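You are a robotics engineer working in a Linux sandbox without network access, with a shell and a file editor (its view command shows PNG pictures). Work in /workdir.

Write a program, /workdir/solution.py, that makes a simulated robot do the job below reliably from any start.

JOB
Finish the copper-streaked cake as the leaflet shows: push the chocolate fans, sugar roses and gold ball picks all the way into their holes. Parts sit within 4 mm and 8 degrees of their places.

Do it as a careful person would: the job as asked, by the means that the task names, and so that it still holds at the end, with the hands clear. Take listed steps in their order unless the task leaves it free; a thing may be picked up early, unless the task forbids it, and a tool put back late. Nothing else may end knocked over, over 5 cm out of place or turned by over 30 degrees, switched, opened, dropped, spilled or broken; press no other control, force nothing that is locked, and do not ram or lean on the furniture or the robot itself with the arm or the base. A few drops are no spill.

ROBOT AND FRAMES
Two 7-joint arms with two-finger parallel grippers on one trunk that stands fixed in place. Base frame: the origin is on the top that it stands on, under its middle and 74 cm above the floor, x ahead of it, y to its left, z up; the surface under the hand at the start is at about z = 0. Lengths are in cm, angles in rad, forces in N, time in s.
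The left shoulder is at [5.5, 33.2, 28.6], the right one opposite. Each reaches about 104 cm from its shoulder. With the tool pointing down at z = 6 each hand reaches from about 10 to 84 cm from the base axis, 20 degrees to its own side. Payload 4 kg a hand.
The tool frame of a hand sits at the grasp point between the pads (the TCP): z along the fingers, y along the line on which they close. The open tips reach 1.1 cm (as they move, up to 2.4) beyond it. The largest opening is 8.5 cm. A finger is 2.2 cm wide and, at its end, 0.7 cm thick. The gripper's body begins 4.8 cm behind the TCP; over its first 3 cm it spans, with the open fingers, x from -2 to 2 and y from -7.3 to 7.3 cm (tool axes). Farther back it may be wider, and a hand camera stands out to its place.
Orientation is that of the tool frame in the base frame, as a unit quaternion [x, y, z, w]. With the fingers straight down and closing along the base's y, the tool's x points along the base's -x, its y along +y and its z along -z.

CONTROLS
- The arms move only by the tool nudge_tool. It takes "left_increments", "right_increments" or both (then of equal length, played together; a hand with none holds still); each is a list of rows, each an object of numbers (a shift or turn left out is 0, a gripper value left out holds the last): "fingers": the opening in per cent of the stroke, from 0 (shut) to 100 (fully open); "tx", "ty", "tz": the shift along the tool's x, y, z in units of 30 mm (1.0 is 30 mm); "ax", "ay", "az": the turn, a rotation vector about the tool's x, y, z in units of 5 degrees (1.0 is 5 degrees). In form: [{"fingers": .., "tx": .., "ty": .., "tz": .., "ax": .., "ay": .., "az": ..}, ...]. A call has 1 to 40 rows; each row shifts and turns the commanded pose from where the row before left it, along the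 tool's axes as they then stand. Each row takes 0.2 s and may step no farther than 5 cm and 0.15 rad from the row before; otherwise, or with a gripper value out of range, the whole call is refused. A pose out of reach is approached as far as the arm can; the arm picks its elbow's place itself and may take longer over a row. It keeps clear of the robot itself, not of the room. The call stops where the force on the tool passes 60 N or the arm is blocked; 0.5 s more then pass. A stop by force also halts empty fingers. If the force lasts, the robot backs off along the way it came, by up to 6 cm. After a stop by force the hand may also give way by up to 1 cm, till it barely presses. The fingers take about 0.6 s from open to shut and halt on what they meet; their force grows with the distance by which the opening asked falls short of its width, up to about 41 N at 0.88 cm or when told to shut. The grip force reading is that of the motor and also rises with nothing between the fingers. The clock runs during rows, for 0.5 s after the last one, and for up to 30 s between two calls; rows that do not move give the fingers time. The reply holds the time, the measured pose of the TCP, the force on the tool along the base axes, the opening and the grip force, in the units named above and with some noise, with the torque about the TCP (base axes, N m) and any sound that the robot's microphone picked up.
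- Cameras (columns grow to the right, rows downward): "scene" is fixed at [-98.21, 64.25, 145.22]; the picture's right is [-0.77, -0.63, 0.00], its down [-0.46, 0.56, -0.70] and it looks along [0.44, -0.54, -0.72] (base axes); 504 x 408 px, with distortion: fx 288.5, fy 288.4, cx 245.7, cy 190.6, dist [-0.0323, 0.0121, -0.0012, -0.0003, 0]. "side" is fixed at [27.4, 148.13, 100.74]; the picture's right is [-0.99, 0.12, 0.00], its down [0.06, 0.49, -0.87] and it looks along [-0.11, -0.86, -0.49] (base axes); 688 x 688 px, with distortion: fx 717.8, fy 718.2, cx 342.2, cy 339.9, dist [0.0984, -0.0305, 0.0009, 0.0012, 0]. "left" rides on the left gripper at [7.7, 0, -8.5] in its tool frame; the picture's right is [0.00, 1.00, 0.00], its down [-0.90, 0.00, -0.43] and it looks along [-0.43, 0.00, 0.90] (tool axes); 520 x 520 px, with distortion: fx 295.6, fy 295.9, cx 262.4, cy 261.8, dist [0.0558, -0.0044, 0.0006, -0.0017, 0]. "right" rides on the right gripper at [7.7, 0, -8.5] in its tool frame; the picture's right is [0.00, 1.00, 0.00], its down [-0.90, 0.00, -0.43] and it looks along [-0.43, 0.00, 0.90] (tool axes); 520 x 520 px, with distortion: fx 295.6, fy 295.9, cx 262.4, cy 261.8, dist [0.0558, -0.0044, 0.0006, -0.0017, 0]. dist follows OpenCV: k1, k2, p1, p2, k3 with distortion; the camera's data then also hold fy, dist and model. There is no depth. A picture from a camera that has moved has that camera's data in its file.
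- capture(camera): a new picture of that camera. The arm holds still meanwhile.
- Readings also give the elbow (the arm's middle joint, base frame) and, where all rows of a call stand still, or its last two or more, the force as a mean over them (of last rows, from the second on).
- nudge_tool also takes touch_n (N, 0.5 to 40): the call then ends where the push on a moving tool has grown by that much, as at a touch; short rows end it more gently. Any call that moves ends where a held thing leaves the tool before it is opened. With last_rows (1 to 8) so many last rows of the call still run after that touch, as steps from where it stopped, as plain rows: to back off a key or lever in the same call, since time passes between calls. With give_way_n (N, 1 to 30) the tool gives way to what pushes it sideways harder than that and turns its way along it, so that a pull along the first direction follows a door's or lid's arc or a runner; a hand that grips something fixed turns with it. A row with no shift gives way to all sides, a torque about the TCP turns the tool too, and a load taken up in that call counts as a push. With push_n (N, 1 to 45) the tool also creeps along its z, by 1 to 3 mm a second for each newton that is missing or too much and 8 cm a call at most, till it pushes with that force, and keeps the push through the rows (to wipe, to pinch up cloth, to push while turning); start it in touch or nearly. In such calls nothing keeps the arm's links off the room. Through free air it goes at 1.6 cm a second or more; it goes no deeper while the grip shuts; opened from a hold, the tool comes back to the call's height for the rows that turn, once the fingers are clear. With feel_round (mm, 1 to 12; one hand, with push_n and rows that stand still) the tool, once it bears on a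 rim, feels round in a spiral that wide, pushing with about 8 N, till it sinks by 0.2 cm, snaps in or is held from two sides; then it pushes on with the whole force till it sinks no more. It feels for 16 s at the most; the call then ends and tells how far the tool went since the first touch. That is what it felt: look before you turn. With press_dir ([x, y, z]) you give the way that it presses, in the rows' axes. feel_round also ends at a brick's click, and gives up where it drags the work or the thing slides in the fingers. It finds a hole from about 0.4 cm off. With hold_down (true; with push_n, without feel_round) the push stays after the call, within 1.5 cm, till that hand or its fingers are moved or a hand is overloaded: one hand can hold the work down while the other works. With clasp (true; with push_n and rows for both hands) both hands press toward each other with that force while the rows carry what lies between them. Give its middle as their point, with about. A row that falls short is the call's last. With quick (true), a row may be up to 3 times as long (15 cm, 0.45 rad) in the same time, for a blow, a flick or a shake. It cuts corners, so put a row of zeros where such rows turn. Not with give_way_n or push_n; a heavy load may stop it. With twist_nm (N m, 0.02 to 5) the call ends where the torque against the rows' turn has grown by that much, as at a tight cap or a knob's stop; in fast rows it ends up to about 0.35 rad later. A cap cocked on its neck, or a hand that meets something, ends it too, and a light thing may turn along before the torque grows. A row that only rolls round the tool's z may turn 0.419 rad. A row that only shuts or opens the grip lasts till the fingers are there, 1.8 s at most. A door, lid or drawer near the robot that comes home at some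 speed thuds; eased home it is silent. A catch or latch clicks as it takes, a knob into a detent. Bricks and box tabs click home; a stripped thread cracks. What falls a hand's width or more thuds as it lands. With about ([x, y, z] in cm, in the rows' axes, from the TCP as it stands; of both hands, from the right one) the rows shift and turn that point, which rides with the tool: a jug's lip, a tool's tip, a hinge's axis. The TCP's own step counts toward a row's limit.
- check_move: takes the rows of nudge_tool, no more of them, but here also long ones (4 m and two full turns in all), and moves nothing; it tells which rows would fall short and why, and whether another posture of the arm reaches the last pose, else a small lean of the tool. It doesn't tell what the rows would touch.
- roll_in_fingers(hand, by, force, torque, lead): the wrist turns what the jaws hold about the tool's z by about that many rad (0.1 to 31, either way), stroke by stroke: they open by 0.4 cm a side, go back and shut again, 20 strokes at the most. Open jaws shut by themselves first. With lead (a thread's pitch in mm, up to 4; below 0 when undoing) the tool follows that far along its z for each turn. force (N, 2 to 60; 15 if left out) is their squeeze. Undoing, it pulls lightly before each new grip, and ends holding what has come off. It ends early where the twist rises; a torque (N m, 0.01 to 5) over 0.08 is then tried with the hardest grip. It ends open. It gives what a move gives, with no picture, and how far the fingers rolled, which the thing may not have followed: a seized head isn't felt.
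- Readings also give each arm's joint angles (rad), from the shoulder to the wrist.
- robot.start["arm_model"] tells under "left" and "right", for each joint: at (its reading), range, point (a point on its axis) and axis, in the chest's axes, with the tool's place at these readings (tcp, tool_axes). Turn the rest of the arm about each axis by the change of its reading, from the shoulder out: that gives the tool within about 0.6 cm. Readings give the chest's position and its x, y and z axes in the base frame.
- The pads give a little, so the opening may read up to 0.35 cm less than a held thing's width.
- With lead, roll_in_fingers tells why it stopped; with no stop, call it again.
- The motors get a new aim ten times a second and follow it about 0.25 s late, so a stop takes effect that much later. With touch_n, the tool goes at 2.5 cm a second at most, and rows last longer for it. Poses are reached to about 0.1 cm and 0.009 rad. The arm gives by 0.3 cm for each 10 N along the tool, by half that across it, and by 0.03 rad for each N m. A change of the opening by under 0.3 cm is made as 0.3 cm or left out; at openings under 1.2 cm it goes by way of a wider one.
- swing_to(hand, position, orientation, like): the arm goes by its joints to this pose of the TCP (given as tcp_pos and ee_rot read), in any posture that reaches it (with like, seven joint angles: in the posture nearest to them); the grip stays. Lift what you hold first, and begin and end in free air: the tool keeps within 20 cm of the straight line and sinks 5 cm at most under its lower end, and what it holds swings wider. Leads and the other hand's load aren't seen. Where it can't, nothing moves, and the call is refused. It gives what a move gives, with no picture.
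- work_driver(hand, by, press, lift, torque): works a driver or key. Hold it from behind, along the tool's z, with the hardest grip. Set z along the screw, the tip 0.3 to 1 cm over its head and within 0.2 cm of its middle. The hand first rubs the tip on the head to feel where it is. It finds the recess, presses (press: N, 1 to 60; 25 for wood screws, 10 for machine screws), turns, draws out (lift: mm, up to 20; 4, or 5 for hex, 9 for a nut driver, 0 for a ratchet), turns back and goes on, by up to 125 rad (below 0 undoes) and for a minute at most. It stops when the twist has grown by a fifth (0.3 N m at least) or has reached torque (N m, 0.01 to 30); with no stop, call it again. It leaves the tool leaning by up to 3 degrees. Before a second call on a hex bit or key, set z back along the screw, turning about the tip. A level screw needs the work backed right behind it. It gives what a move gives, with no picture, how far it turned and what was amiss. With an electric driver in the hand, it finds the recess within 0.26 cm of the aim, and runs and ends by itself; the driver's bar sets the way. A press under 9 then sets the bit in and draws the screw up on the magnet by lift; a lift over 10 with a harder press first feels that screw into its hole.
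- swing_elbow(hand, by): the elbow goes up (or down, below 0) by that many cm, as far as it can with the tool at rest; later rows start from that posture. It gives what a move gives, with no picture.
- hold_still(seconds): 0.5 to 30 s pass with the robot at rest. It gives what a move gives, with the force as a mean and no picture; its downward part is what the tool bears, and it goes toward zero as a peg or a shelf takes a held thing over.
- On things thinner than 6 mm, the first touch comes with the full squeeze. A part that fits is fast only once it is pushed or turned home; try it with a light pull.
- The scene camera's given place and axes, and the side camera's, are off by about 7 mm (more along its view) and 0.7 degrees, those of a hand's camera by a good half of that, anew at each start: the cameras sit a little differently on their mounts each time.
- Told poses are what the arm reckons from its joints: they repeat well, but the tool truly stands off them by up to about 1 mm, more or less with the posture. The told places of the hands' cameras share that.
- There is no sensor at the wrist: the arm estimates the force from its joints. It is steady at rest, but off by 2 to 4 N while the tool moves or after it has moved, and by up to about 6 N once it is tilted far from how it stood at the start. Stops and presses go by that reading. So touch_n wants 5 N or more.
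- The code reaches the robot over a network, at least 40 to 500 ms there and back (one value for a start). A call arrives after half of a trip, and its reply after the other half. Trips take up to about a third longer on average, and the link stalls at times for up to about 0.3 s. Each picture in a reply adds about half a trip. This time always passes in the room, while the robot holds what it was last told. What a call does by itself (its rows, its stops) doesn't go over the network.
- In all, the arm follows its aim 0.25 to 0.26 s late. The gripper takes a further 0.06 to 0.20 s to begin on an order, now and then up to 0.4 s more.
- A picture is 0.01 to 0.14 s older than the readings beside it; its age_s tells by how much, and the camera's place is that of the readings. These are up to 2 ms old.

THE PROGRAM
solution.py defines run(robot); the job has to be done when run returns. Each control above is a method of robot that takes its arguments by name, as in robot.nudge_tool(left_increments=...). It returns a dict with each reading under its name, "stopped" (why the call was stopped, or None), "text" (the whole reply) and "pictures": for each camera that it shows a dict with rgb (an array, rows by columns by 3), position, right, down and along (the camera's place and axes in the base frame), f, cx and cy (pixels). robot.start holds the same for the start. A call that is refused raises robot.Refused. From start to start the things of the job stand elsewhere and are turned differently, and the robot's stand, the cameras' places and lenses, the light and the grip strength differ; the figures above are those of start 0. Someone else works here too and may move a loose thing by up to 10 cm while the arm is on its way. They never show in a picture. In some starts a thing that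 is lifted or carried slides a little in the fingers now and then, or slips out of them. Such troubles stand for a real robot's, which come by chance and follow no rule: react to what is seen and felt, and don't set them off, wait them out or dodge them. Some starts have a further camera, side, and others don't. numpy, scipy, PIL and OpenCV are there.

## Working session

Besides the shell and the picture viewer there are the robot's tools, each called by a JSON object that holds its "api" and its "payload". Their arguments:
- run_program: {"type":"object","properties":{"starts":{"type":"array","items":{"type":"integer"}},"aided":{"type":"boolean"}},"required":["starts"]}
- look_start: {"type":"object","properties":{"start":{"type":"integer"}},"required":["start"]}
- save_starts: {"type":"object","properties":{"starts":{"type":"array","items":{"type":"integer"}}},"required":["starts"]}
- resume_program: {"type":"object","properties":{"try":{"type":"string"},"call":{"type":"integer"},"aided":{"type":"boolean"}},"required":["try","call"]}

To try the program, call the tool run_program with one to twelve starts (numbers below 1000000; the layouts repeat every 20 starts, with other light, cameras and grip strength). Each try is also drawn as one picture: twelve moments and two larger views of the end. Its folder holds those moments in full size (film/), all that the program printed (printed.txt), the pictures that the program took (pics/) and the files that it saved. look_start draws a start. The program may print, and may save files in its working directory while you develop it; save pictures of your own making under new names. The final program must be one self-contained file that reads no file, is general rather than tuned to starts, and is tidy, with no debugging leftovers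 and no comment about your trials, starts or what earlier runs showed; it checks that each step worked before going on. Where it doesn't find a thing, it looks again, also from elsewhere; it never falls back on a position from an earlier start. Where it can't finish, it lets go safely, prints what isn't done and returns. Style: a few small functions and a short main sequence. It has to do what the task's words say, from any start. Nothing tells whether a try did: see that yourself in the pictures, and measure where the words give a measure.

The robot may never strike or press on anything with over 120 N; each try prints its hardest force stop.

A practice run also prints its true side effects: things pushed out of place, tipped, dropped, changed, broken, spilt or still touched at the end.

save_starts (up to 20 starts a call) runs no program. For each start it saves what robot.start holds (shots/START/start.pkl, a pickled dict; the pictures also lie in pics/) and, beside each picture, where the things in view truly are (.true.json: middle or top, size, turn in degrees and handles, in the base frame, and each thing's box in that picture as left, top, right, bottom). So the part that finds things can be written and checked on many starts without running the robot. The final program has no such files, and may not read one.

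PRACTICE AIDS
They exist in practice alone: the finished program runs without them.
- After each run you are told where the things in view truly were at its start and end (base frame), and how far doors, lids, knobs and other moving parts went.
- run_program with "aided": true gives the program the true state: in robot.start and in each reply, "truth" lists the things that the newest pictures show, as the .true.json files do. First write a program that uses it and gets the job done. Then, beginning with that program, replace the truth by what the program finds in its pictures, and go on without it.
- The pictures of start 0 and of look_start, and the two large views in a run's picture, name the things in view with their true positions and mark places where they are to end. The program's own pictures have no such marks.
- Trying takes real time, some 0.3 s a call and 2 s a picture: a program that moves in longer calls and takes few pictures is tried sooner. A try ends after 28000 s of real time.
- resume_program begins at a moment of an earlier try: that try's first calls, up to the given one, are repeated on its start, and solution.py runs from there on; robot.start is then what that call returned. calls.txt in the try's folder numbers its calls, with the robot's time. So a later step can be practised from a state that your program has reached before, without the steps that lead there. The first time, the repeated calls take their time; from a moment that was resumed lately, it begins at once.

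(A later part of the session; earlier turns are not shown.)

```bash
cd /workdir && cat > /tmp/t.py <<'E'
import pickle,json,glob,os
for i in range(20):
    s=pickle.load(open(f'shots/{i}/start.pkl','rb'))
    th={}
    for f in glob.glob(f'shots/{i}/pics/*.true.json'):
        for t in json.load(open(f))['things']:
            th[(t['name'],tuple(t['centre']))]=t
    print('==',i,list(s['pictures']),s['left_tcp_pos'],s['right_tcp_pos'],s['left_ee_rot'],s['right_ee_rot'],s['chest position'], s['arm_model']['left']['point'][0], s['arm_model']['right']['point'][0])
    for k in sorted(th):
        t=th[k]; print('   ',k[0],k[1],t.get('size'),t.get('yaw'),t.get('foot_top_z'),t.get('now',''))
E
python3 /tmp/t.py
```

```text
== 0 ['scene', 'right', 'left', 'side'] [6.24, 67.63, 44.38] [37.42, 3.53, 31.37] [0.0, 1.0, 0.0, 0.0] [0.001, 1.0, 0.0, 0.0] [-0.0, -0.0, 28.58] [6.0, 33.0, -12.83] [6.0, -33.0, -12.83]
    cake topper board (31.7, 30.0, 1.7) [80.0, 33.0, 3.4] -90.0 [0.0, 3.4] 
    cake topper leaflet (60.0, -5.4, 13.3) [42.0, 19.3, 26.5] -89.0 [0.0, 26.5] 
    copper chocolate fan (24.1, -2.0, 5.3) [5.8, 0.4, 7.8] -90.0 [1.4, 9.2] 
    copper chocolate fan (24.1, 7.0, 5.3) [5.8, 0.4, 7.8] -90.0 [1.4, 9.2] 
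    copper-streaked cake (29.2, 30.0, 10.4) [24.4, 24.4, 12.3] -90.0 [4.2, 16.5] 
    large gold ball pick (23.9, 65.1, 4.3) [3.2, 3.2, 5.8] -90.0 [1.3, 7.3] 
    large gold ball pick (24.0, 58.1, 4.3) [3.2, 3.2, 5.8] -90.0 [1.3, 7.3] 
    low turntable platter (29.2, 30.0, 3.7) None None None -0.0
    pink sugar rose (18.6, -4.4, 3.9) [3.3, 3.3, 5.0] -90.0 [1.3, 6.5] 
    pink sugar rose (18.6, 2.6, 3.9) [3.3, 3.3, 5.0] -90.0 [1.3, 6.5] 
    small gold ball pick (18.5, 49.1, 3.7) [2.0, 2.0, 4.6] -90.0 [1.4, 6.1] 
    small gold ball pick (18.5, 54.9, 3.7) [2.0, 2.0, 4.6] -90.0 [1.3, 6.1] 
    small gold ball pick (18.5, 60.7, 3.7) [2.0, 2.0, 4.6] -90.0 [1.4, 6.1] 
    small gold ball pick (18.5, 66.5, 3.7) [2.0, 2.0, 4.6] -90.0 [1.4, 6.1] 
    small gold ball pick (23.9, 51.0, 3.7) [2.0, 2.0, 4.6] -90.0 [1.4, 6.1] 
    white sugar rose (18.4, 9.5, 3.9) [3.3, 3.3, 5.0] -90.0 [1.4, 6.5] 
== 1 ['scene', 'right', 'left', 'side'] [6.3, 67.79, 44.38] [37.48, 3.12, 31.44] [0.0, 1.0, 0.0, 0.0] [0.001, 1.0, 0.001, 0.0] [0.01, -0.01, 28.58] [6.0, 33.0, -12.83] [6.0, -33.0, -12.83]
    cake topper leaflet (60.8, -3.7, 13.3) [42.0, 19.3, 26.5] -90.0 [0.0, 26.5] 
    copper chocolate fan (24.1, -2.0, 5.3) [5.8, 0.4, 7.8] -90.0 [1.4, 9.2] 
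    copper chocolate fan (24.1, 7.0, 5.3) [5.8, 0.4, 7.8] -90.0 [1.4, 9.2] 
    copper-streaked cake (29.2, 30.0, 10.4) [24.4, 24.4, 12.3] -90.0 [4.2, 16.5] 
    large gold ball pick (23.9, 65.1, 4.3) [3.2, 3.2, 5.8] -90.0 [1.3, 7.3] 
    large gold ball pick (24.0, 58.1, 4.3) [3.2, 3.2, 5.8] -90.0 [1.3, 7.3] 
    low turntable (29.2, 30.0, 2.1) [19.0, 19.0, 2.1] -90.0 [1.0, 3.1] 
    low turntable platter (29.2, 30.0, 3.7) None None None -0.0
    pink sugar rose (18.6, -4.4, 3.9) [3.3, 3.3, 5.0] -90.0 [1.3, 6.5] 
    pink sugar rose (18.6, 2.6, 3.9) [3.3, 3.3, 5.0] -90.0 [1.3, 6.5] 
    small gold ball pick (18.5, 49.1, 3.7) [2.0, 2.0, 4.6] -90.0 [1.4, 6.1] 
    small gold ball pick (18.5, 54.9, 3.7) [2.0, 2.0, 4.6] -90.0 [1.3, 6.1] 
    small gold ball pick (18.5, 60.7, 3.7) [2.0, 2.0, 4.6] -90.0 [1.4, 6.1] 
    small gold ball pick (18.5, 66.5, 3.7) [2.0, 2.0, 4.6] -90.0 [1.4, 6.1] 
    small gold ball pick (23.9, 51.0, 3.7) [2.0, 2.0, 4.6] -90.0 [1.4, 6.1] 
    white sugar rose (18.4, 9.5, 3.9) [3.3, 3.3, 5.0] -90.0 [1.4, 6.5] 
== 2 ['scene', 'right', 'left', 'side'] [6.2, 67.56, 38.28] [37.53, 2.52, 31.36] [0.0, 1.0, 0.0, 0.0] [0.001, 1.0, 0.0, 0.0] [-0.0, -0.0, 28.59] [6.0, 33.0, -12.83] [6.0, -33.0, -12.83]
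    cake topper board (31.7, 30.0, 1.7) [80.0, 33.0, 3.4] -90.0 [0.0, 3.4] 
    cake topper leaflet (60.9, -8.2, 13.3) [42.0, 19.3, 26.5] -90.0 [0.0, 26.5] 
    copper chocolate fan (24.1, -2.0, 5.3) [5.8, 0.4, 7.8] -90.0 [1.4, 9.2] 
    copper chocolate fan (24.1, 7.0, 5.3) [5.8, 0.4, 7.8] -90.0 [1.4, 9.2] 
    copper-streaked cake (29.2, 30.0, 10.4) [24.4, 24.4, 12.3] -90.0 [4.2, 16.5] 
    large gold ball pick (23.9, 65.1, 4.3) [3.2, 3.2, 5.8] -90.0 [1.3, 7.3] 
    large gold ball pick (24.0, 58.1, 4.3) [3.2, 3.2, 5.8] -90.0 [1.3, 7.3] 
    low turntable platter (29.2, 30.0, 3.7) None None None -0.0
    pink sugar rose (18.6, -4.4, 3.9) [3.3, 3.3, 5.0] -90.0 [1.3, 6.5] 
    pink sugar rose (18.6, 2.6, 3.9) [3.3, 3.3, 5.0] -90.0 [1.3, 6.5] 
    small gold ball pick (18.5, 49.1, 3.7) [2.0, 2.0, 4.6] -90.0 [1.4, 6.1] 
    small gold ball pick (18.5, 54.9, 3.7) [2.0, 2.0, 4.6] -90.0 [1.3, 6.1] 
    small gold ball pick (18.5, 60.7, 3.7) [2.0, 2.0, 4.6] -90.0 [1.4, 6.1] 
    small gold ball pick (18.5, 66.5, 3.7) [2.0, 2.0, 4.6] -90.0 [1.4, 6.1] 
    small gold ball pick (23.9, 51.0, 3.7) [2.0, 2.0, 4.6] -90.0 [1.4, 6.1] 
    white sugar rose (18.4, 9.5, 3.9) [3.3, 3.3, 5.0] -90.0 [1.4, 6.5] 
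== 3 ['scene', 'right', 'left', 'side'] [6.25, 67.67, 42.84] [37.33, 4.68, 31.37] [0.001, 1.0, 0.0, 0.0] [0.0, 1.0, 0.0, 0.0] [0.01, 0.0, 28.57] [6.0, 33.0, -12.83] [6.0, -33.0, -12.83]
    cake topper leaflet (60.0, -2.8, 13.3) [42.0, 19.3, 26.5] -90.0 [0.0, 26.5] 
    copper chocolate fan (24.1, -2.0, 5.3) [5.8, 0.4, 7.8] -90.0 [1.4, 9.2] 
    copper chocolate fan (24.1, 7.0, 5.3) [5.8, 0.4, 7.8] -90.0 [1.4, 9.2] 
    copper-streaked cake (29.2, 30.0, 10.4) [24.4, 24.4, 12.3] -90.0 [4.2, 16.5] 
    large gold ball pick (23.9, 65.1, 4.3) [3.2, 3.2, 5.8] -90.0 [1.3, 7.3] 
    large gold ball pick (24.0, 58.1, 4.3) [3.2, 3.2, 5.8] -90.0 [1.3, 7.3] 
    low turntable (29.2, 30.0, 2.1) [19.0, 19.0, 2.1] -90.0 [1.0, 3.1] 
    low turntable platter (29.2, 30.0, 3.7) None None None -0.0
    pink sugar rose (18.6, -4.4, 3.9) [3.3, 3.3, 5.0] -90.0 [1.3, 6.5] 
    pink sugar rose (18.6, 2.6, 3.9) [3.3, 3.3, 5.0] -90.0 [1.3, 6.5] 
    small gold ball pick (18.5, 49.1, 3.7) [2.0, 2.0, 4.6] -90.0 [1.4, 6.1] 
    small gold ball pick (18.5, 54.9, 3.7) [2.0, 2.0, 4.6] -90.0 [1.3, 6.1] 
    small gold ball pick (18.5, 60.7, 3.7) [2.0, 2.0, 4.6] -90.0 [1.4, 6.1] 
    small gold ball pick (18.5, 66.5, 3.7) [2.0, 2.0, 4.6] -90.0 [1.4, 6.1] 
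    small gold ball pick (23.9, 51.0, 3.7) [2.0, 2.0, 4.6] -90.0 [1.4, 6.1] 
    white sugar rose (18.4, 9.5, 3.9) [3.3, 3.3, 5.0] -90.0 [1.4, 6.5] 
== 4 ['scene', 'right', 'left', 'side'] [6.22, 67.58, 43.1] [37.03, 6.58, 31.37] [-0.001, 1.0, 0.001, 0.001] [0.0, 1.0, 0.0, 0.0] [-0.01, -0.02, 28.59] [6.0, 33.0, -12.83] [6.0, -33.0, -12.83]
    cake topper board (31.7, 30.0, 1.7) [80.0, 33.0, 3.4] -90.0 [0.0, 3.4] 
    cake topper leaflet (60.0, -1.1, 13.3) [42.0, 19.3, 26.5] -90.0 [0.0, 26.5] 
    copper chocolate fan (24.1, -2.0, 5.3) [5.8, 0.4, 7.8] -90.0 [1.4, 9.2] 
    copper chocolate fan (24.1, 7.0, 5.3) [5.8, 0.4, 7.8] -90.0 [1.4, 9.2] 
    copper-streaked cake (29.2, 30.0, 10.4) [24.4, 24.4, 12.3] -90.0 [4.2, 16.5] 
    large gold ball pick (23.9, 65.1, 4.3) [3.2, 3.2, 5.8] -90.0 [1.3, 7.3] 
    large gold ball pick (24.0, 58.1, 4.3) [3.2, 3.2, 5.8] -90.0 [1.3, 7.3] 
    low turntable platter (29.2, 30.0, 3.7) None None None -0.0
    pink sugar rose (18.6, -4.4, 3.9) [3.3, 3.3, 5.0] -90.0 [1.3, 6.5] 
    pink sugar rose (18.6, 2.6, 3.9) [3.3, 3.3, 5.0] -90.0 [1.3, 6.5] 
    small gold ball pick (18.5, 49.1, 3.7) [2.0, 2.0, 4.6] -90.0 [1.4, 6.1] 
    small gold ball pick (18.5, 54.9, 3.7) [2.0, 2.0, 4.6] -90.0 [1.3, 6.1] 
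    small gold ball pick (18.5, 60.7, 3.7) [2.0, 2.0, 4.6] -90.0 [1.4, 6.1] 
    small gold ball pick (18.5, 66.5, 3.7) [2.0, 2.0, 4.6] -90.0 [1.4, 6.1] 
    small gold ball pick (23.9, 51.0, 3.7) [2.0, 2.0, 4.6] -90.0 [1.4, 6.1] 
    white sugar rose (18.4, 9.5, 3.9) [3.3, 3.3, 5.0] -90.0 [1.4, 6.5] 
== 5 ['scene', 'right', 'left', 'side'] [6.27, 67.75, 39.89] [37.59, 1.05, 31.34] [0.0, 1.0, 0.001, 0.0] [0.001, 1.0, 0.001, -0.002] [-0.01, 0.0, 28.58] [6.0, 33.0, -12.83] [6.0, -33.0, -12.83]
    cake topper board (31.7, 30.0, 1.7) [80.0, 33.0, 3.4] -90.0 [0.0, 3.4] 
    cake topper leaflet (60.2, -7.4, 13.3) [42.0, 19.3, 26.5] -91.0 [0.0, 26.5] 
    copper chocolate fan (24.1, -2.0, 5.3) [5.8, 0.4, 7.8] -90.0 [1.4, 9.2] 
    copper chocolate fan (24.1, 7.0, 5.3) [5.8, 0.4, 7.8] -90.0 [1.4, 9.2] 
    copper-streaked cake (29.2, 30.0, 10.4) [24.4, 24.4, 12.3] -90.0 [4.2, 16.5] 
    large gold ball pick (23.9, 65.1, 4.3) [3.2, 3.2, 5.8] -90.0 [1.3, 7.3] 
    large gold ball pick (24.0, 58.1, 4.3) [3.2, 3.2, 5.8] -90.0 [1.3, 7.3] 
    low turntable platter (29.2, 30.0, 3.7) None None None -0.0
    pink sugar rose (18.6, -4.4, 3.9) [3.3, 3.3, 5.0] -90.0 [1.3, 6.5] 
    pink sugar rose (18.6, 2.6, 3.9) [3.3, 3.3, 5.0] -90.0 [1.3, 6.5] 
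    small gold ball pick (18.5, 49.1, 3.7) [2.0, 2.0, 4.6] -90.0 [1.4, 6.1] 
    small gold ball pick (18.5, 54.9, 3.7) [2.0, 2.0, 4.6] -90.0 [1.3, 6.1] 
    small gold ball pick (18.5, 60.7, 3.7) [2.0, 2.0, 4.6] -90.0 [1.4, 6.1] 
    small gold ball pick (18.5, 66.5, 3.7) [2.0, 2.0, 4.6] -90.0 [1.4, 6.1] 
    small gold ball pick (23.9, 51.0, 3.7) [2.0, 2.0, 4.6] -90.0 [1.4, 6.1] 
    white sugar rose (18.4, 9.5, 3.9) [3.3, 3.3, 5.0] -90.0 [1.4, 6.5] 
== 6 ['scene', 'right', 'left', 'side'] [6.3, 67.72, 44.35] [37.58, 0.88, 31.38] [0.001, 1.0, 0.0, 0.0] [0.0, 1.0, 0.001, 0.0] [0.01, 0.0, 28.57] [6.0, 33.0, -12.83] [6.0, -33.0, -12.83]
    cake topper board (31.7, 30.0, 1.7) [80.0, 33.0, 3.4] -90.0 [0.0, 3.4] 
    cake topper leaflet (60.1, -7.7, 13.3) [42.0, 19.3, 26.5] -89.0 [0.0, 26.5] 
    copper chocolate fan (24.1, -2.0, 5.3) [5.8, 0.4, 7.8] -90.0 [1.4, 9.2] 
    copper chocolate fan (24.1, 7.0, 5.3) [5.8, 0.4, 7.8] -90.0 [1.4, 9.2] 
    copper-streaked cake (29.2, 30.0, 10.4) [24.4, 24.4, 12.3] -90.0 [4.2, 16.5] 
    large gold ball pick (23.9, 65.1, 4.3) [3.2, 3.2, 5.8] -90.0 [1.3, 7.3] 
    large gold ball pick (24.0, 58.1, 4.3) [3.2, 3.2, 5.8] -90.0 [1.3, 7.3] 
    low turntable platter (29.2, 30.0, 3.7) None None None -0.0
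    pink sugar rose (18.6, -4.4, 3.9) [3.3, 3.3, 5.0] -90.0 [1.3, 6.5] 
    pink sugar rose (18.6, 2.6, 3.9) [3.3, 3.3, 5.0] -90.0 [1.3, 6.5] 
    small gold ball pick (18.5, 49.1, 3.7) [2.0, 2.0, 4.6] -90.0 [1.4, 6.1] 
    small gold ball pick (18.5, 54.9, 3.7) [2.0, 2.0, 4.6] -90.0 [1.3, 6.1] 
    small gold ball pick (18.5, 60.7, 3.7) [2.0, 2.0, 4.6] -90.0 [1.4, 6.1] 
    small gold ball pick (18.5, 66.5, 3.7) [2.0, 2.0, 4.6] -90.0 [1.4, 6.1] 
    small gold ball pick (23.9, 51.0, 3.7) [2.0, 2.0, 4.6] -90.0 [1.4, 6.1] 
    white sugar rose (18.4, 9.5, 3.9) [3.3, 3.3, 5.0] -90.0 [1.4, 6.5] 
== 7 ['scene', 'right', 'left', 'side'] [6.28, 67.7, 44.38] [37.55, 3.35, 31.46] [0.001, 1.0, 0.001, 0.0] [0.001, 1.0, 0.001, 0.0] [-0.02, 0.01, 28.61] [6.0, 33.0, -12.83] [6.0, -33.0, -12.83]
    cake topper board (31.7, 30.0, 1.7) [80.0, 33.0, 3.4] -90.0 [0.0, 3.4] 
    cake topper leaflet (60.0, -5.0, 13.3) [42.0, 19.3, 26.5] -90.0 [0.0, 26.5] 
    copper chocolate fan (24.1, -2.0, 5.3) [5.8, 0.4, 7.8] -90.0 [1.4, 9.2] 
    copper chocolate fan (24.1, 7.0, 5.3) [5.8, 0.4, 7.8] -90.0 [1.4, 9.2] 
    copper-streaked cake (29.2, 30.0, 10.4) [24.4, 24.4, 12.3] -90.0 [4.2, 16.5] 
    large gold ball pick (23.9, 65.1, 4.3) [3.2, 3.2, 5.8] -90.0 [1.3, 7.3] 
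    large gold ball pick (24.0, 58.1, 4.3) [3.2, 3.2, 5.8] -90.0 [1.3, 7.3] 
    low turntable platter (29.2, 30.0, 3.7) None None None -0.0
    pink sugar rose (18.6, -4.4, 3.9) [3.3, 3.3, 5.0] -90.0 [1.3, 6.5] 
    pink sugar rose (18.6, 2.6, 3.9) [3.3, 3.3, 5.0] -90.0 [1.3, 6.5] 
    small gold ball pick (18.5, 49.1, 3.7) [2.0, 2.0, 4.6] -90.0 [1.4, 6.1] 
    small gold ball pick (18.5, 54.9, 3.7) [2.0, 2.0, 4.6] -90.0 [1.3, 6.1] 
    small gold ball pick (18.5, 60.7, 3.7) [2.0, 2.0, 4.6] -90.0 [1.4, 6.1] 
    small gold ball pick (18.5, 66.5, 3.7) [2.0, 2.0, 4.6] -90.0 [1.4, 6.1] 
    small gold ball pick (23.9, 51.0, 3.7) [2.0, 2.0, 4.6] -90.0 [1.4, 6.1] 
    white sugar rose (18.4, 9.5, 3.9) [3.3, 3.3, 5.0] -90.0 [1.4, 6.5] 
== 8 ['scene', 'right', 'left', 'side'] [6.25, 67.66, 42.92] [37.33, 4.74, 31.41] [0.0, 1.0, 0.0, 0.0] [-0.001, 1.0, 0.001, 0.001] [0.01, -0.02, 28.56] [6.0, 33.0, -12.83] [6.0, -33.0, -12.83]
    cake topper leaflet (60.7, -1.2, 13.3) [42.0, 19.3, 26.5] -91.0 [0.0, 26.5] 
    copper chocolate fan (24.1, -2.0, 5.3) [5.8, 0.4, 7.8] -90.0 [1.4, 9.2] 
    copper chocolate fan (24.1, 7.0, 5.3) [5.8, 0.4, 7.8] -90.0 [1.4, 9.2] 
    copper-streaked cake (29.2, 30.0, 10.4) [24.4, 24.4, 12.3] -90.0 [4.2, 16.5] 
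    large gold ball pick (23.9, 65.1, 4.3) [3.2, 3.2, 5.8] -90.0 [1.3, 7.3] 
    large gold ball pick (24.0, 58.1, 4.3) [3.2, 3.2, 5.8] -90.0 [1.3, 7.3] 
    low turntable (29.2, 30.0, 2.1) [19.0, 19.0, 2.1] -90.0 [1.0, 3.1] 
    low turntable platter (29.2, 30.0, 3.7) None None None -0.0
    pink sugar rose (18.6, -4.4, 3.9) [3.3, 3.3, 5.0] -90.0 [1.3, 6.5] 
    pink sugar rose (18.6, 2.6, 3.9) [3.3, 3.3, 5.0] -90.0 [1.3, 6.5] 
    small gold ball pick (18.5, 49.1, 3.7) [2.0, 2.0, 4.6] -90.0 [1.4, 6.1] 
    small gold ball pick (18.5, 54.9, 3.7) [2.0, 2.0, 4.6] -90.0 [1.3, 6.1] 
    small gold ball pick (18.5, 60.7, 3.7) [2.0, 2.0, 4.6] -90.0 [1.4, 6.1] 
    small gold ball pick (18.5, 66.5, 3.7) [2.0, 2.0, 4.6] -90.0 [1.4, 6.1] 
    small gold ball pick (23.9, 51.0, 3.7) [2.0, 2.0, 4.6] -90.0 [1.4, 6.1] 
    white sugar rose (18.4, 9.5, 3.9) [3.3, 3.3, 5.0] -90.0 [1.4, 6.5] 
== 9 ['scene', 'right', 'left', 'side'] [6.21, 67.7, 44.36] [36.92, 7.19, 31.41] [0.0, 1.0, 0.001, 0.0] [0.0, 1.0, 0.0, 0.0] [0.01, -0.01, 28.58] [6.0, 33.0, -12.83] [6.0, -33.0, -12.83]
    cake topper board (31.7, 30.0, 1.7) [80.0, 33.0, 3.4] -90.0 [0.0, 3.4] 
    cake topper leaflet (60.0, -5.5, 13.3) [42.0, 19.3, 26.5] -89.0 [0.0, 26.5] 
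    copper chocolate fan (24.1, -2.0, 5.3) [5.8, 0.4, 7.8] -90.0 [1.4, 9.2] 
    copper chocolate fan (24.1, 7.0, 5.3) [5.8, 0.4, 7.8] -90.0 [1.4, 9.2] 
    copper-streaked cake (29.2, 30.0, 10.4) [24.4, 24.4, 12.3] -90.0 [4.2, 16.5] 
    large gold ball pick (23.9, 65.1, 4.3) [3.2, 3.2, 5.8] -90.0 [1.3, 7.3] 
    large gold ball pick (24.0, 58.1, 4.3) [3.2, 3.2, 5.8] -90.0 [1.3, 7.3] 
    low turntable platter (29.2, 30.0, 3.7) None None None -0.0
    pink sugar rose (18.6, -4.4, 3.9) [3.3, 3.3, 5.0] -90.0 [1.3, 6.5] 
    pink sugar rose (18.6, 2.6, 3.9) [3.3, 3.3, 5.0] -90.0 [1.3, 6.5] 
    small gold ball pick (18.5, 49.1, 3.7) [2.0, 2.0, 4.6] -90.0 [1.4, 6.1] 
    small gold ball pick (18.5, 54.9, 3.7) [2.0, 2.0, 4.6] -90.0 [1.3, 6.1] 
    small gold ball pick (18.5, 60.7, 3.7) [2.0, 2.0, 4.6] -90.0 [1.4, 6.1] 
    small gold ball pick (18.5, 66.5, 3.7) [2.0, 2.0, 4.6] -90.0 [1.4, 6.1] 
    small gold ball pick (23.9, 51.0, 3.7) [2.0, 2.0, 4.6] -90.0 [1.4, 6.1] 
    white sugar rose (18.4, 9.5, 3.9) [3.3, 3.3, 5.0] -90.0 [1.4, 6.5] 
== 10 ['scene', 'right', 'left', 'side'] [6.19, 67.64, 44.37] [37.56, 0.89, 31.41] [0.0, 1.0, 0.0, 0.0] [0.0, 1.0, 0.001, -0.001] [0.01, -0.0, 28.59] [6.0, 33.0, -12.83] [6.0, -33.0, -12.83]
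    cake topper board (31.7, 30.0, 1.7) [80.0, 33.0, 3.4] -90.0 [0.0, 3.4] 
    cake topper leaflet (60.6, -1.4, 13.3) [42.0, 19.3, 26.5] -88.0 [0.0, 26.5] 
    copper chocolate fan (24.1, -2.0, 5.3) [5.8, 0.4, 7.8] -90.0 [1.4, 9.2] 
    copper chocolate fan (24.1, 7.0, 5.3) [5.8, 0.4, 7.8] -90.0 [1.4, 9.2] 
    copper-streaked cake (29.2, 30.0, 10.4) [24.4, 24.4, 12.3] -90.0 [4.2, 16.5] 
    large gold ball pick (23.9, 65.1, 4.3) [3.2, 3.2, 5.8] -90.0 [1.3, 7.3] 
    large gold ball pick (24.0, 58.1, 4.3) [3.2, 3.2, 5.8] -90.0 [1.3, 7.3] 
    low turntable platter (29.2, 30.0, 3.7) None None None -0.0
    pink sugar rose (18.6, -4.4, 3.9) [3.3, 3.3, 5.0] -90.0 [1.3, 6.5] 
    pink sugar rose (18.6, 2.6, 3.9) [3.3, 3.3, 5.0] -90.0 [1.3, 6.5] 
    small gold ball pick (18.4, 54.9, 3.7) [2.0, 2.0, 4.6] -90.0 [1.3, 6.1] 
    small gold ball pick (18.5, 49.1, 3.7) [2.0, 2.0, 4.6] -90.0 [1.4, 6.1] 
    small gold ball pick (18.5, 60.7, 3.7) [2.0, 2.0, 4.6] -90.0 [1.4, 6.1] 
    small gold ball pick (18.5, 66.5, 3.7) [2.0, 2.0, 4.6] -90.0 [1.4, 6.1] 
    small gold ball pick (23.8, 51.0, 3.7) [2.0, 2.0, 4.6] -90.0 [1.4, 6.1] 
    white sugar rose (18.4, 9.5, 3.9) [3.3, 3.3, 5.0] -90.0 [1.4, 6.5] 
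== 11 ['scene', 'right', 'left', 'side'] [6.32, 67.82, 44.4] [37.26, 5.07, 31.39] [0.0, 1.0, 0.0, 0.0] [0.001, 1.0, 0.0, 0.0] [-0.01, 0.01, 28.57] [6.0, 33.0, -12.83] [6.0, -33.0, -12.83]
    cake topper board (31.7, 30.0, 1.7) [80.0, 33.0, 3.4] -90.0 [0.0, 3.4] 
    cake topper leaflet (59.8, -3.8, 13.3) [42.0, 19.3, 26.5] -90.0 [0.0, 26.5] 
    copper chocolate fan (24.1, -2.0, 5.3) [5.8, 0.4, 7.8] -90.0 [1.4, 9.2] 
    copper chocolate fan (24.1, 7.0, 5.3) [5.8, 0.4, 7.8] -90.0 [1.4, 9.2] 
    copper-streaked cake (29.2, 30.0, 10.4) [24.4, 24.4, 12.3] -90.0 [4.2, 16.5] 
    large gold ball pick (23.9, 65.1, 4.3) [3.2, 3.2, 5.8] -90.0 [1.3, 7.3] 
    large gold ball pick (24.0, 58.1, 4.3) [3.2, 3.2, 5.8] -90.0 [1.3, 7.3] 
    low turntable platter (29.2, 30.0, 3.7) None None None -0.0
    pink sugar rose (18.6, -4.4, 3.9) [3.3, 3.3, 5.0] -90.0 [1.3, 6.5] 
    pink sugar rose (18.6, 2.6, 3.9) [3.3, 3.3, 5.0] -90.0 [1.3, 6.5] 
    small gold ball pick (18.5, 49.1, 3.7) [2.0, 2.0, 4.6] -90.0 [1.4, 6.1] 
    small gold ball pick (18.5, 54.9, 3.7) [2.0, 2.0, 4.6] -90.0 [1.3, 6.1] 
    small gold ball pick (18.5, 60.7, 3.7) [2.0, 2.0, 4.6] -90.0 [1.4, 6.1] 
    small gold ball pick (18.5, 66.5, 3.7) [2.0, 2.0, 4.6] -90.0 [1.4, 6.1] 
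    small gold ball pick (23.9, 51.0, 3.7) [2.0, 2.0, 4.6] -90.0 [1.4, 6.1] 
    white sugar rose (18.4, 9.5, 3.9) [3.3, 3.3, 5.0] -90.0 [1.4, 6.5] 
== 12 ['scene', 'right', 'left', 'side'] [6.16, 67.72, 31.35] [37.37, 3.5, 31.37] [0.0, 1.0, 0.0, -0.002] [0.0, 1.0, 0.0, 0.0] [-0.01, 0.01, 28.58] [6.0, 33.0, -12.83] [6.0, -33.0, -12.83]
    cake topper board (31.7, 30.0, 1.7) [80.0, 33.0, 3.4] -90.0 [0.0, 3.4] 
    cake topper leaflet (60.5, -5.5, 13.3) [42.0, 19.3, 26.5] -92.0 [0.0, 26.5] 
    copper chocolate fan (24.1, -2.0, 5.3) [5.8, 0.4, 7.8] -90.0 [1.4, 9.2] 
    copper chocolate fan (24.1, 7.0, 5.3) [5.8, 0.4, 7.8] -90.0 [1.4, 9.2] 
    copper-streaked cake (29.2, 30.0, 10.4) [24.4, 24.4, 12.3] -90.0 [4.2, 16.5] 
    large gold ball pick (23.9, 65.1, 4.3) [3.2, 3.2, 5.8] -90.0 [1.3, 7.3] 
    large gold ball pick (24.0, 58.1, 4.3) [3.2, 3.2, 5.8] -90.0 [1.3, 7.3] 
    low turntable platter (29.2, 30.0, 3.7) None None None -0.0
    pink sugar rose (18.6, -4.4, 3.9) [3.3, 3.3, 5.0] -90.0 [1.3, 6.5] 
    pink sugar rose (18.6, 2.6, 3.9) [3.3, 3.3, 5.0] -90.0 [1.3, 6.5] 
    small gold ball pick (18.5, 49.1, 3.7) [2.0, 2.0, 4.6] -90.0 [1.4, 6.1] 
    small gold ball pick (18.5, 54.9, 3.7) [2.0, 2.0, 4.6] -90.0 [1.3, 6.1] 
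    small gold ball pick (18.5, 60.7, 3.7) [2.0, 2.0, 4.6] -90.0 [1.4, 6.1] 
    small gold ball pick (18.5, 66.5, 3.7) [2.0, 2.0, 4.6] -90.0 [1.4, 6.1] 
    small gold ball pick (23.9, 51.0, 3.7) [2.0, 2.0, 4.6] -90.0 [1.4, 6.1] 
    white sugar rose (18.4, 9.5, 3.9) [3.3, 3.3, 5.0] -90.0 [1.4, 6.5] 
== 13 ['scene', 'right', 'left', 'side'] [6.2, 67.47, 39.7] [37.62, 0.25, 31.42] [0.0, 1.0, 0.0, 0.0] [0.001, 1.0, 0.0, 0.0] [-0.01, -0.0, 28.57] [6.0, 33.0, -12.83] [6.0, -33.0, -12.83]
    cake topper board (31.7, 30.0, 1.7) [80.0, 33.0, 3.4] -90.0 [0.0, 3.4] 
    cake topper leaflet (60.8, -1.6, 13.3) [42.0, 19.3, 26.5] -90.0 [0.0, 26.5] 
    copper chocolate fan (24.1, -2.0, 5.3) [5.8, 0.4, 7.8] -90.0 [1.4, 9.2] 
    copper chocolate fan (24.1, 7.0, 5.3) [5.8, 0.4, 7.8] -90.0 [1.4, 9.2] 
    copper-streaked cake (29.2, 30.0, 10.4) [24.4, 24.4, 12.3] -90.0 [4.2, 16.5] 
    large gold ball pick (23.9, 65.1, 4.3) [3.2, 3.2, 5.8] -90.0 [1.3, 7.3] 
    large gold ball pick (24.0, 58.1, 4.3) [3.2, 3.2, 5.8] -90.0 [1.3, 7.3] 
    low turntable platter (29.2, 30.0, 3.7) None None None -0.0
    pink sugar rose (18.6, -4.4, 3.9) [3.3, 3.3, 5.0] -90.0 [1.3, 6.5] 
    pink sugar rose (18.6, 2.6, 3.9) [3.3, 3.3, 5.0] -90.0 [1.3, 6.5] 
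    small gold ball pick (18.5, 49.1, 3.7) [2.0, 2.0, 4.6] -90.0 [1.4, 6.1] 
    small gold ball pick (18.5, 54.9, 3.7) [2.0, 2.0, 4.6] -90.0 [1.3, 6.1] 
    small gold ball pick (18.5, 60.7, 3.7) [2.0, 2.0, 4.6] -90.0 [1.4, 6.1] 
    small gold ball pick (18.5, 66.5, 3.7) [2.0, 2.0, 4.6] -90.0 [1.4, 6.1] 
    small gold ball pick (23.9, 51.0, 3.7) [2.0, 2.0, 4.6] -90.0 [1.4, 6.1] 
    white sugar rose (18.4, 9.5, 3.9) [3.3, 3.3, 5.0] -90.0 [1.4, 6.5] 
== 14 ['scene', 'right', 'left', 'side'] [6.25, 67.62, 44.33] [37.51, 2.93, 31.39] [0.0, 1.0, -0.001, 0.0] [0.0, 1.0, 0.0, 0.0] [0.0, 0.01, 28.59] [6.0, 33.0, -12.83] [6.0, -33.0, -12.83]
    cake topper board (31.7, 30.0, 1.7) [80.0, 33.0, 3.4] -90.0 [0.0, 3.4] 
    cake topper leaflet (60.1, -6.6, 13.3) [42.0, 19.3, 26.5] -88.0 [0.0, 26.5] 
    copper chocolate fan (24.1, -2.0, 5.3) [5.8, 0.4, 7.8] -90.0 [1.4, 9.2] 
    copper chocolate fan (24.1, 7.0, 5.3) [5.8, 0.4, 7.8] -90.0 [1.4, 9.2] 
    copper-streaked cake (29.2, 30.0, 10.4) [24.4, 24.4, 12.3] -90.0 [4.2, 16.5] 
    large gold ball pick (23.9, 65.1, 4.3) [3.2, 3.2, 5.8] -90.0 [1.3, 7.3] 
    large gold ball pick (24.0, 58.1, 4.3) [3.2, 3.2, 5.8] -90.0 [1.3, 7.3] 
    low turntable platter (29.2, 30.0, 3.7) None None None -0.0
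    pink sugar rose (18.6, -4.4, 3.9) [3.3, 3.3, 5.0] -90.0 [1.3, 6.5] 
    pink sugar rose (18.6, 2.6, 3.9) [3.3, 3.3, 5.0] -90.0 [1.3, 6.5] 
    small gold ball pick (18.5, 49.1, 3.7) [2.0, 2.0, 4.6] -90.0 [1.4, 6.1] 
    small gold ball pick (18.5, 54.9, 3.7) [2.0, 2.0, 4.6] -90.0 [1.3, 6.1] 
    small gold ball pick (18.5, 60.7, 3.7) [2.0, 2.0, 4.6] -90.0 [1.4, 6.1] 
    small gold ball pick (18.5, 66.5, 3.7) [2.0, 2.0, 4.6] -90.0 [1.4, 6.1] 
    small gold ball pick (23.9, 51.0, 3.7) [2.0, 2.0, 4.6] -90.0 [1.4, 6.1] 
    white sugar rose (18.4, 9.5, 3.9) [3.3, 3.3, 5.0] -90.0 [1.4, 6.5] 
== 15 ['scene', 'right', 'left', 'side'] [6.28, 67.66, 44.38] [37.34, 5.21, 31.41] [0.001, 1.0, 0.0, 0.0] [0.001, 1.0, 0.0, 0.001] [-0.01, 0.0, 28.58] [6.0, 33.0, -12.83] [6.0, -33.0, -12.83]
    cake topper board (31.7, 30.0, 1.7) [80.0, 33.0, 3.4] -90.0 [0.0, 3.4] 
    cake topper leaflet (60.6, -5.1, 13.3) [42.0, 19.3, 26.5] -91.0 [0.0, 26.5] 
    copper chocolate fan (24.1, -2.0, 5.3) [5.8, 0.4, 7.8] -90.0 [1.4, 9.2] 
    copper chocolate fan (24.1, 7.0, 5.3) [5.8, 0.4, 7.8] -90.0 [1.4, 9.2] 
    copper-streaked cake (29.2, 30.0, 10.4) [24.4, 24.4, 12.3] -90.0 [4.2, 16.5] 
    large gold ball pick (23.9, 65.1, 4.3) [3.2, 3.2, 5.8] -90.0 [1.3, 7.3] 
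    large gold ball pick (24.0, 58.1, 4.3) [3.2, 3.2, 5.8] -90.0 [1.3, 7.3] 
    low turntable platter (29.2, 30.0, 3.7) None None None -0.0
    pink sugar rose (18.6, -4.4, 3.9) [3.3, 3.3, 5.0] -90.0 [1.3, 6.5] 
    pink sugar rose (18.6, 2.6, 3.9) [3.3, 3.3, 5.0] -90.0 [1.3, 6.5] 
    small gold ball pick (18.5, 49.1, 3.7) [2.0, 2.0, 4.6] -90.0 [1.4, 6.1] 
    small gold ball pick (18.5, 54.9, 3.7) [2.0, 2.0, 4.6] -90.0 [1.3, 6.1] 
    small gold ball pick (18.5, 60.7, 3.7) [2.0, 2.0, 4.6] -90.0 [1.4, 6.1] 
    small gold ball pick (18.5, 66.5, 3.7) [2.0, 2.0, 4.6] -90.0 [1.4, 6.1] 
    small gold ball pick (23.9, 51.0, 3.7) [2.0, 2.0, 4.6] -90.0 [1.4, 6.1] 
    white sugar rose (18.4, 9.5, 3.9) [3.3, 3.3, 5.0] -90.0 [1.4, 6.5] 
== 16 ['scene', 'right', 'left', 'side'] [6.23, 67.48, 38.91] [37.39, 4.0, 31.44] [0.0, 1.0, 0.0, 0.0] [0.001, 1.0, 0.0, -0.001] [-0.01, -0.01, 28.59] [6.0, 33.0, -12.83] [6.0, -33.0, -12.83]
    cake topper board (31.7, 30.0, 1.7) [80.0, 33.0, 3.4] -90.0 [0.0, 3.4] 
    cake topper leaflet (61.2, -4.7, 13.3) [42.0, 19.3, 26.5] -90.0 [0.0, 26.5] 
    copper chocolate fan (24.1, -2.0, 5.3) [5.8, 0.4, 7.8] -90.0 [1.4, 9.2] 
    copper chocolate fan (24.1, 7.0, 5.3) [5.8, 0.4, 7.8] -90.0 [1.4, 9.2] 
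    copper-streaked cake (29.2, 30.0, 10.4) [24.4, 24.4, 12.3] -90.0 [4.2, 16.5] 
    large gold ball pick (23.9, 65.1, 4.3) [3.2, 3.2, 5.8] -90.0 [1.3, 7.3] 
    large gold ball pick (24.0, 58.1, 4.3) [3.2, 3.2, 5.8] -90.0 [1.3, 7.3] 
    low turntable platter (29.2, 30.0, 3.7) None None None -0.0
    pink sugar rose (18.6, -4.4, 3.9) [3.3, 3.3, 5.0] -90.0 [1.3, 6.5] 
    pink sugar rose (18.6, 2.6, 3.9) [3.3, 3.3, 5.0] -90.0 [1.3, 6.5] 
    small gold ball pick (18.5, 49.1, 3.7) [2.0, 2.0, 4.6] -90.0 [1.4, 6.1] 
    small gold ball pick (18.5, 54.9, 3.7) [2.0, 2.0, 4.6] -90.0 [1.3, 6.1] 
    small gold ball pick (18.5, 60.7, 3.7) [2.0, 2.0, 4.6] -90.0 [1.4, 6.1] 
    small gold ball pick (18.5, 66.5, 3.7) [2.0, 2.0, 4.6] -90.0 [1.4, 6.1] 
    small gold ball pick (23.9, 51.0, 3.7) [2.0, 2.0, 4.6] -90.0 [1.4, 6.1] 
    white sugar rose (18.4, 9.5, 3.9) [3.3, 3.3, 5.0] -90.0 [1.4, 6.5] 
== 17 ['scene', 'right', 'left', 'side'] [6.28, 67.67, 44.38] [37.61, 1.36, 31.36] [0.001, 1.0, 0.0, 0.0] [0.001, 1.0, 0.001, 0.0] [-0.0, -0.0, 28.58] [6.0, 33.0, -12.83] [6.0, -33.0, -12.83]
    cake topper board (31.7, 30.0, 1.7) [80.0, 33.0, 3.4] -90.0 [0.0, 3.4] 
    cake topper leaflet (60.1, -6.4, 13.3) [42.0, 19.3, 26.5] -91.0 [0.0, 26.5] 
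    copper chocolate fan (24.1, -2.0, 5.3) [5.8, 0.4, 7.8] -90.0 [1.4, 9.2] 
    copper chocolate fan (24.1, 7.0, 5.3) [5.8, 0.4, 7.8] -90.0 [1.4, 9.2] 
    copper-streaked cake (29.2, 30.0, 10.4) [24.4, 24.4, 12.3] -90.0 [4.2, 16.5] 
    large gold ball pick (23.9, 65.1, 4.3) [3.2, 3.2, 5.8] -90.0 [1.3, 7.3] 
    large gold ball pick (24.0, 58.1, 4.3) [3.2, 3.2, 5.8] -90.0 [1.3, 7.3] 
    low turntable platter (29.2, 30.0, 3.7) None None None -0.0
    pink sugar rose (18.6, -4.4, 3.9) [3.3, 3.3, 5.0] -90.0 [1.3, 6.5] 
    pink sugar rose (18.6, 2.6, 3.9) [3.3, 3.3, 5.0] -90.0 [1.3, 6.5] 
    small gold ball pick (18.5, 49.1, 3.7) [2.0, 2.0, 4.6] -90.0 [1.4, 6.1] 
    small gold ball pick (18.5, 54.9, 3.7) [2.0, 2.0, 4.6] -90.0 [1.3, 6.1] 
    small gold ball pick (18.5, 60.7, 3.7) [2.0, 2.0, 4.6] -90.0 [1.4, 6.1] 
    small gold ball pick (18.5, 66.5, 3.7) [2.0, 2.0, 4.6] -90.0 [1.4, 6.1] 
    small gold ball pick (23.9, 51.0, 3.7) [2.0, 2.0, 4.6] -90.0 [1.4, 6.1] 
    white sugar rose (18.4, 9.5, 3.9) [3.3, 3.3, 5.0] -90.0 [1.4, 6.5] 
== 18 ['scene', 'right', 'left', 'side'] [6.2, 67.5, 38.17] [37.51, 3.04, 31.39] [0.0, 1.0, 0.0, 0.0] [0.001, 1.0, 0.0, 0.0] [-0.0, 0.01, 28.56] [6.0, 33.0, -12.83] [6.0, -33.0, -12.83]
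    cake topper board (31.7, 30.0, 1.7) [80.0, 33.0, 3.4] -90.0 [0.0, 3.4] 
    cake topper leaflet (59.4, -3.6, 13.3) [42.0, 19.3, 26.5] -90.0 [0.0, 26.5] 
    copper chocolate fan (24.1, -2.0, 5.3) [5.8, 0.4, 7.8] -90.0 [1.4, 9.2] 
    copper chocolate fan (24.1, 7.0, 5.3) [5.8, 0.4, 7.8] -90.0 [1.4, 9.2] 
    copper-streaked cake (29.2, 30.0, 10.4) [24.4, 24.4, 12.3] -90.0 [4.2, 16.5] 
    large gold ball pick (23.9, 65.1, 4.3) [3.2, 3.2, 5.8] -90.0 [1.3, 7.3] 
    large gold ball pick (24.0, 58.1, 4.3) [3.2, 3.2, 5.8] -90.0 [1.3, 7.3] 
    low turntable platter (29.2, 30.0, 3.7) None None None -0.0
    pink sugar rose (18.6, -4.4, 3.9) [3.3, 3.3, 5.0] -90.0 [1.3, 6.5] 
    pink sugar rose (18.6, 2.6, 3.9) [3.3, 3.3, 5.0] -90.0 [1.3, 6.5] 
    small gold ball pick (18.5, 49.1, 3.7) [2.0, 2.0, 4.6] -90.0 [1.4, 6.1] 
    small gold ball pick (18.5, 54.9, 3.7) [2.0, 2.0, 4.6] -90.0 [1.3, 6.1] 
    small gold ball pick (18.5, 60.7, 3.7) [2.0, 2.0, 4.6] -90.0 [1.4, 6.1] 
    small gold ball pick (18.5, 66.5, 3.7) [2.0, 2.0, 4.6] -90.0 [1.4, 6.1] 
    small gold ball pick (23.9, 51.0, 3.7) [2.0, 2.0, 4.6] -90.0 [1.4, 6.1] 
    white sugar rose (18.4, 9.5, 3.9) [3.3, 3.3, 5.0] -90.0 [1.4, 6.5] 
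== 19 ['scene', 'right', 'left', 'side'] [6.22, 67.59, 31.37] [37.2, 5.36, 31.35] [0.0, 1.0, 0.0, 0.0] [0.0, 1.0, -0.001, -0.001] [-0.02, 0.01, 28.58] [6.0, 33.0, -12.83] [6.0, -33.0, -12.83]
    cake topper board (31.7, 30.0, 1.7) [80.0, 33.0, 3.4] -90.0 [0.0, 3.4] 
    cake topper leaflet (60.9, -4.3, 13.3) [42.0, 19.3, 26.5] -89.0 [0.0, 26.5] 
    copper chocolate fan (24.1, -2.0, 5.3) [5.8, 0.4, 7.8] -90.0 [1.4, 9.2] 
    copper chocolate fan (24.1, 7.0, 5.3) [5.8, 0.4, 7.8] -90.0 [1.4, 9.2] 
    copper-streaked cake (29.2, 30.0, 10.4) [24.4, 24.4, 12.3] -90.0 [4.2, 16.5] 
    large gold ball pick (23.9, 65.1, 4.3) [3.2, 3.2, 5.8] -90.0 [1.3, 7.3] 
    large gold ball pick (24.0, 58.1, 4.3) [3.2, 3.2, 5.8] -90.0 [1.3, 7.3] 
    low turntable platter (29.2, 30.0, 3.7) None None None -0.0
    pink sugar rose (18.6, -4.4, 3.9) [3.3, 3.3, 5.0] -90.0 [1.3, 6.5] 
    pink sugar rose (18.6, 2.6, 3.9) [3.3, 3.3, 5.0] -90.0 [1.3, 6.5] 
    small gold ball pick (18.5, 49.1, 3.7) [2.0, 2.0, 4.6] -90.0 [1.4, 6.1] 
    small gold ball pick (18.5, 54.9, 3.7) [2.0, 2.0, 4.6] -90.0 [1.3, 6.1] 
    small gold ball pick (18.5, 60.7, 3.7) [2.0, 2.0, 4.6] -90.0 [1.4, 6.1] 
    small gold ball pick (18.5, 66.5, 3.7) [2.0, 2.0, 4.6] -90.0 [1.4, 6.1] 
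    small gold ball pick (23.9, 51.0, 3.7) [2.0, 2.0, 4.6] -90.0 [1.4, 6.1] 
    white sugar rose (18.4, 9.5, 3.9) [3.3, 3.3, 5.0] -90.0 [1.4, 6.5] 
```

```bash
cd /workdir && cat > /tmp/m.py <<'E'
import cv2,numpy as np
for cam in ['right','left']:
    ims=[cv2.resize(cv2.imread(f'shots/{i}/pics/000_{cam}.png'),(390,390),interpolation=cv2.INTER_AREA) for i in range(20)]
    cv2.imwrite(f'/tmp/m_{cam}.png',np.vstack([np.hstack(ims[r*5:r*5+5]) for r in range(4)]))
E
python3 /tmp/m.py
```

```text
(no output)
```

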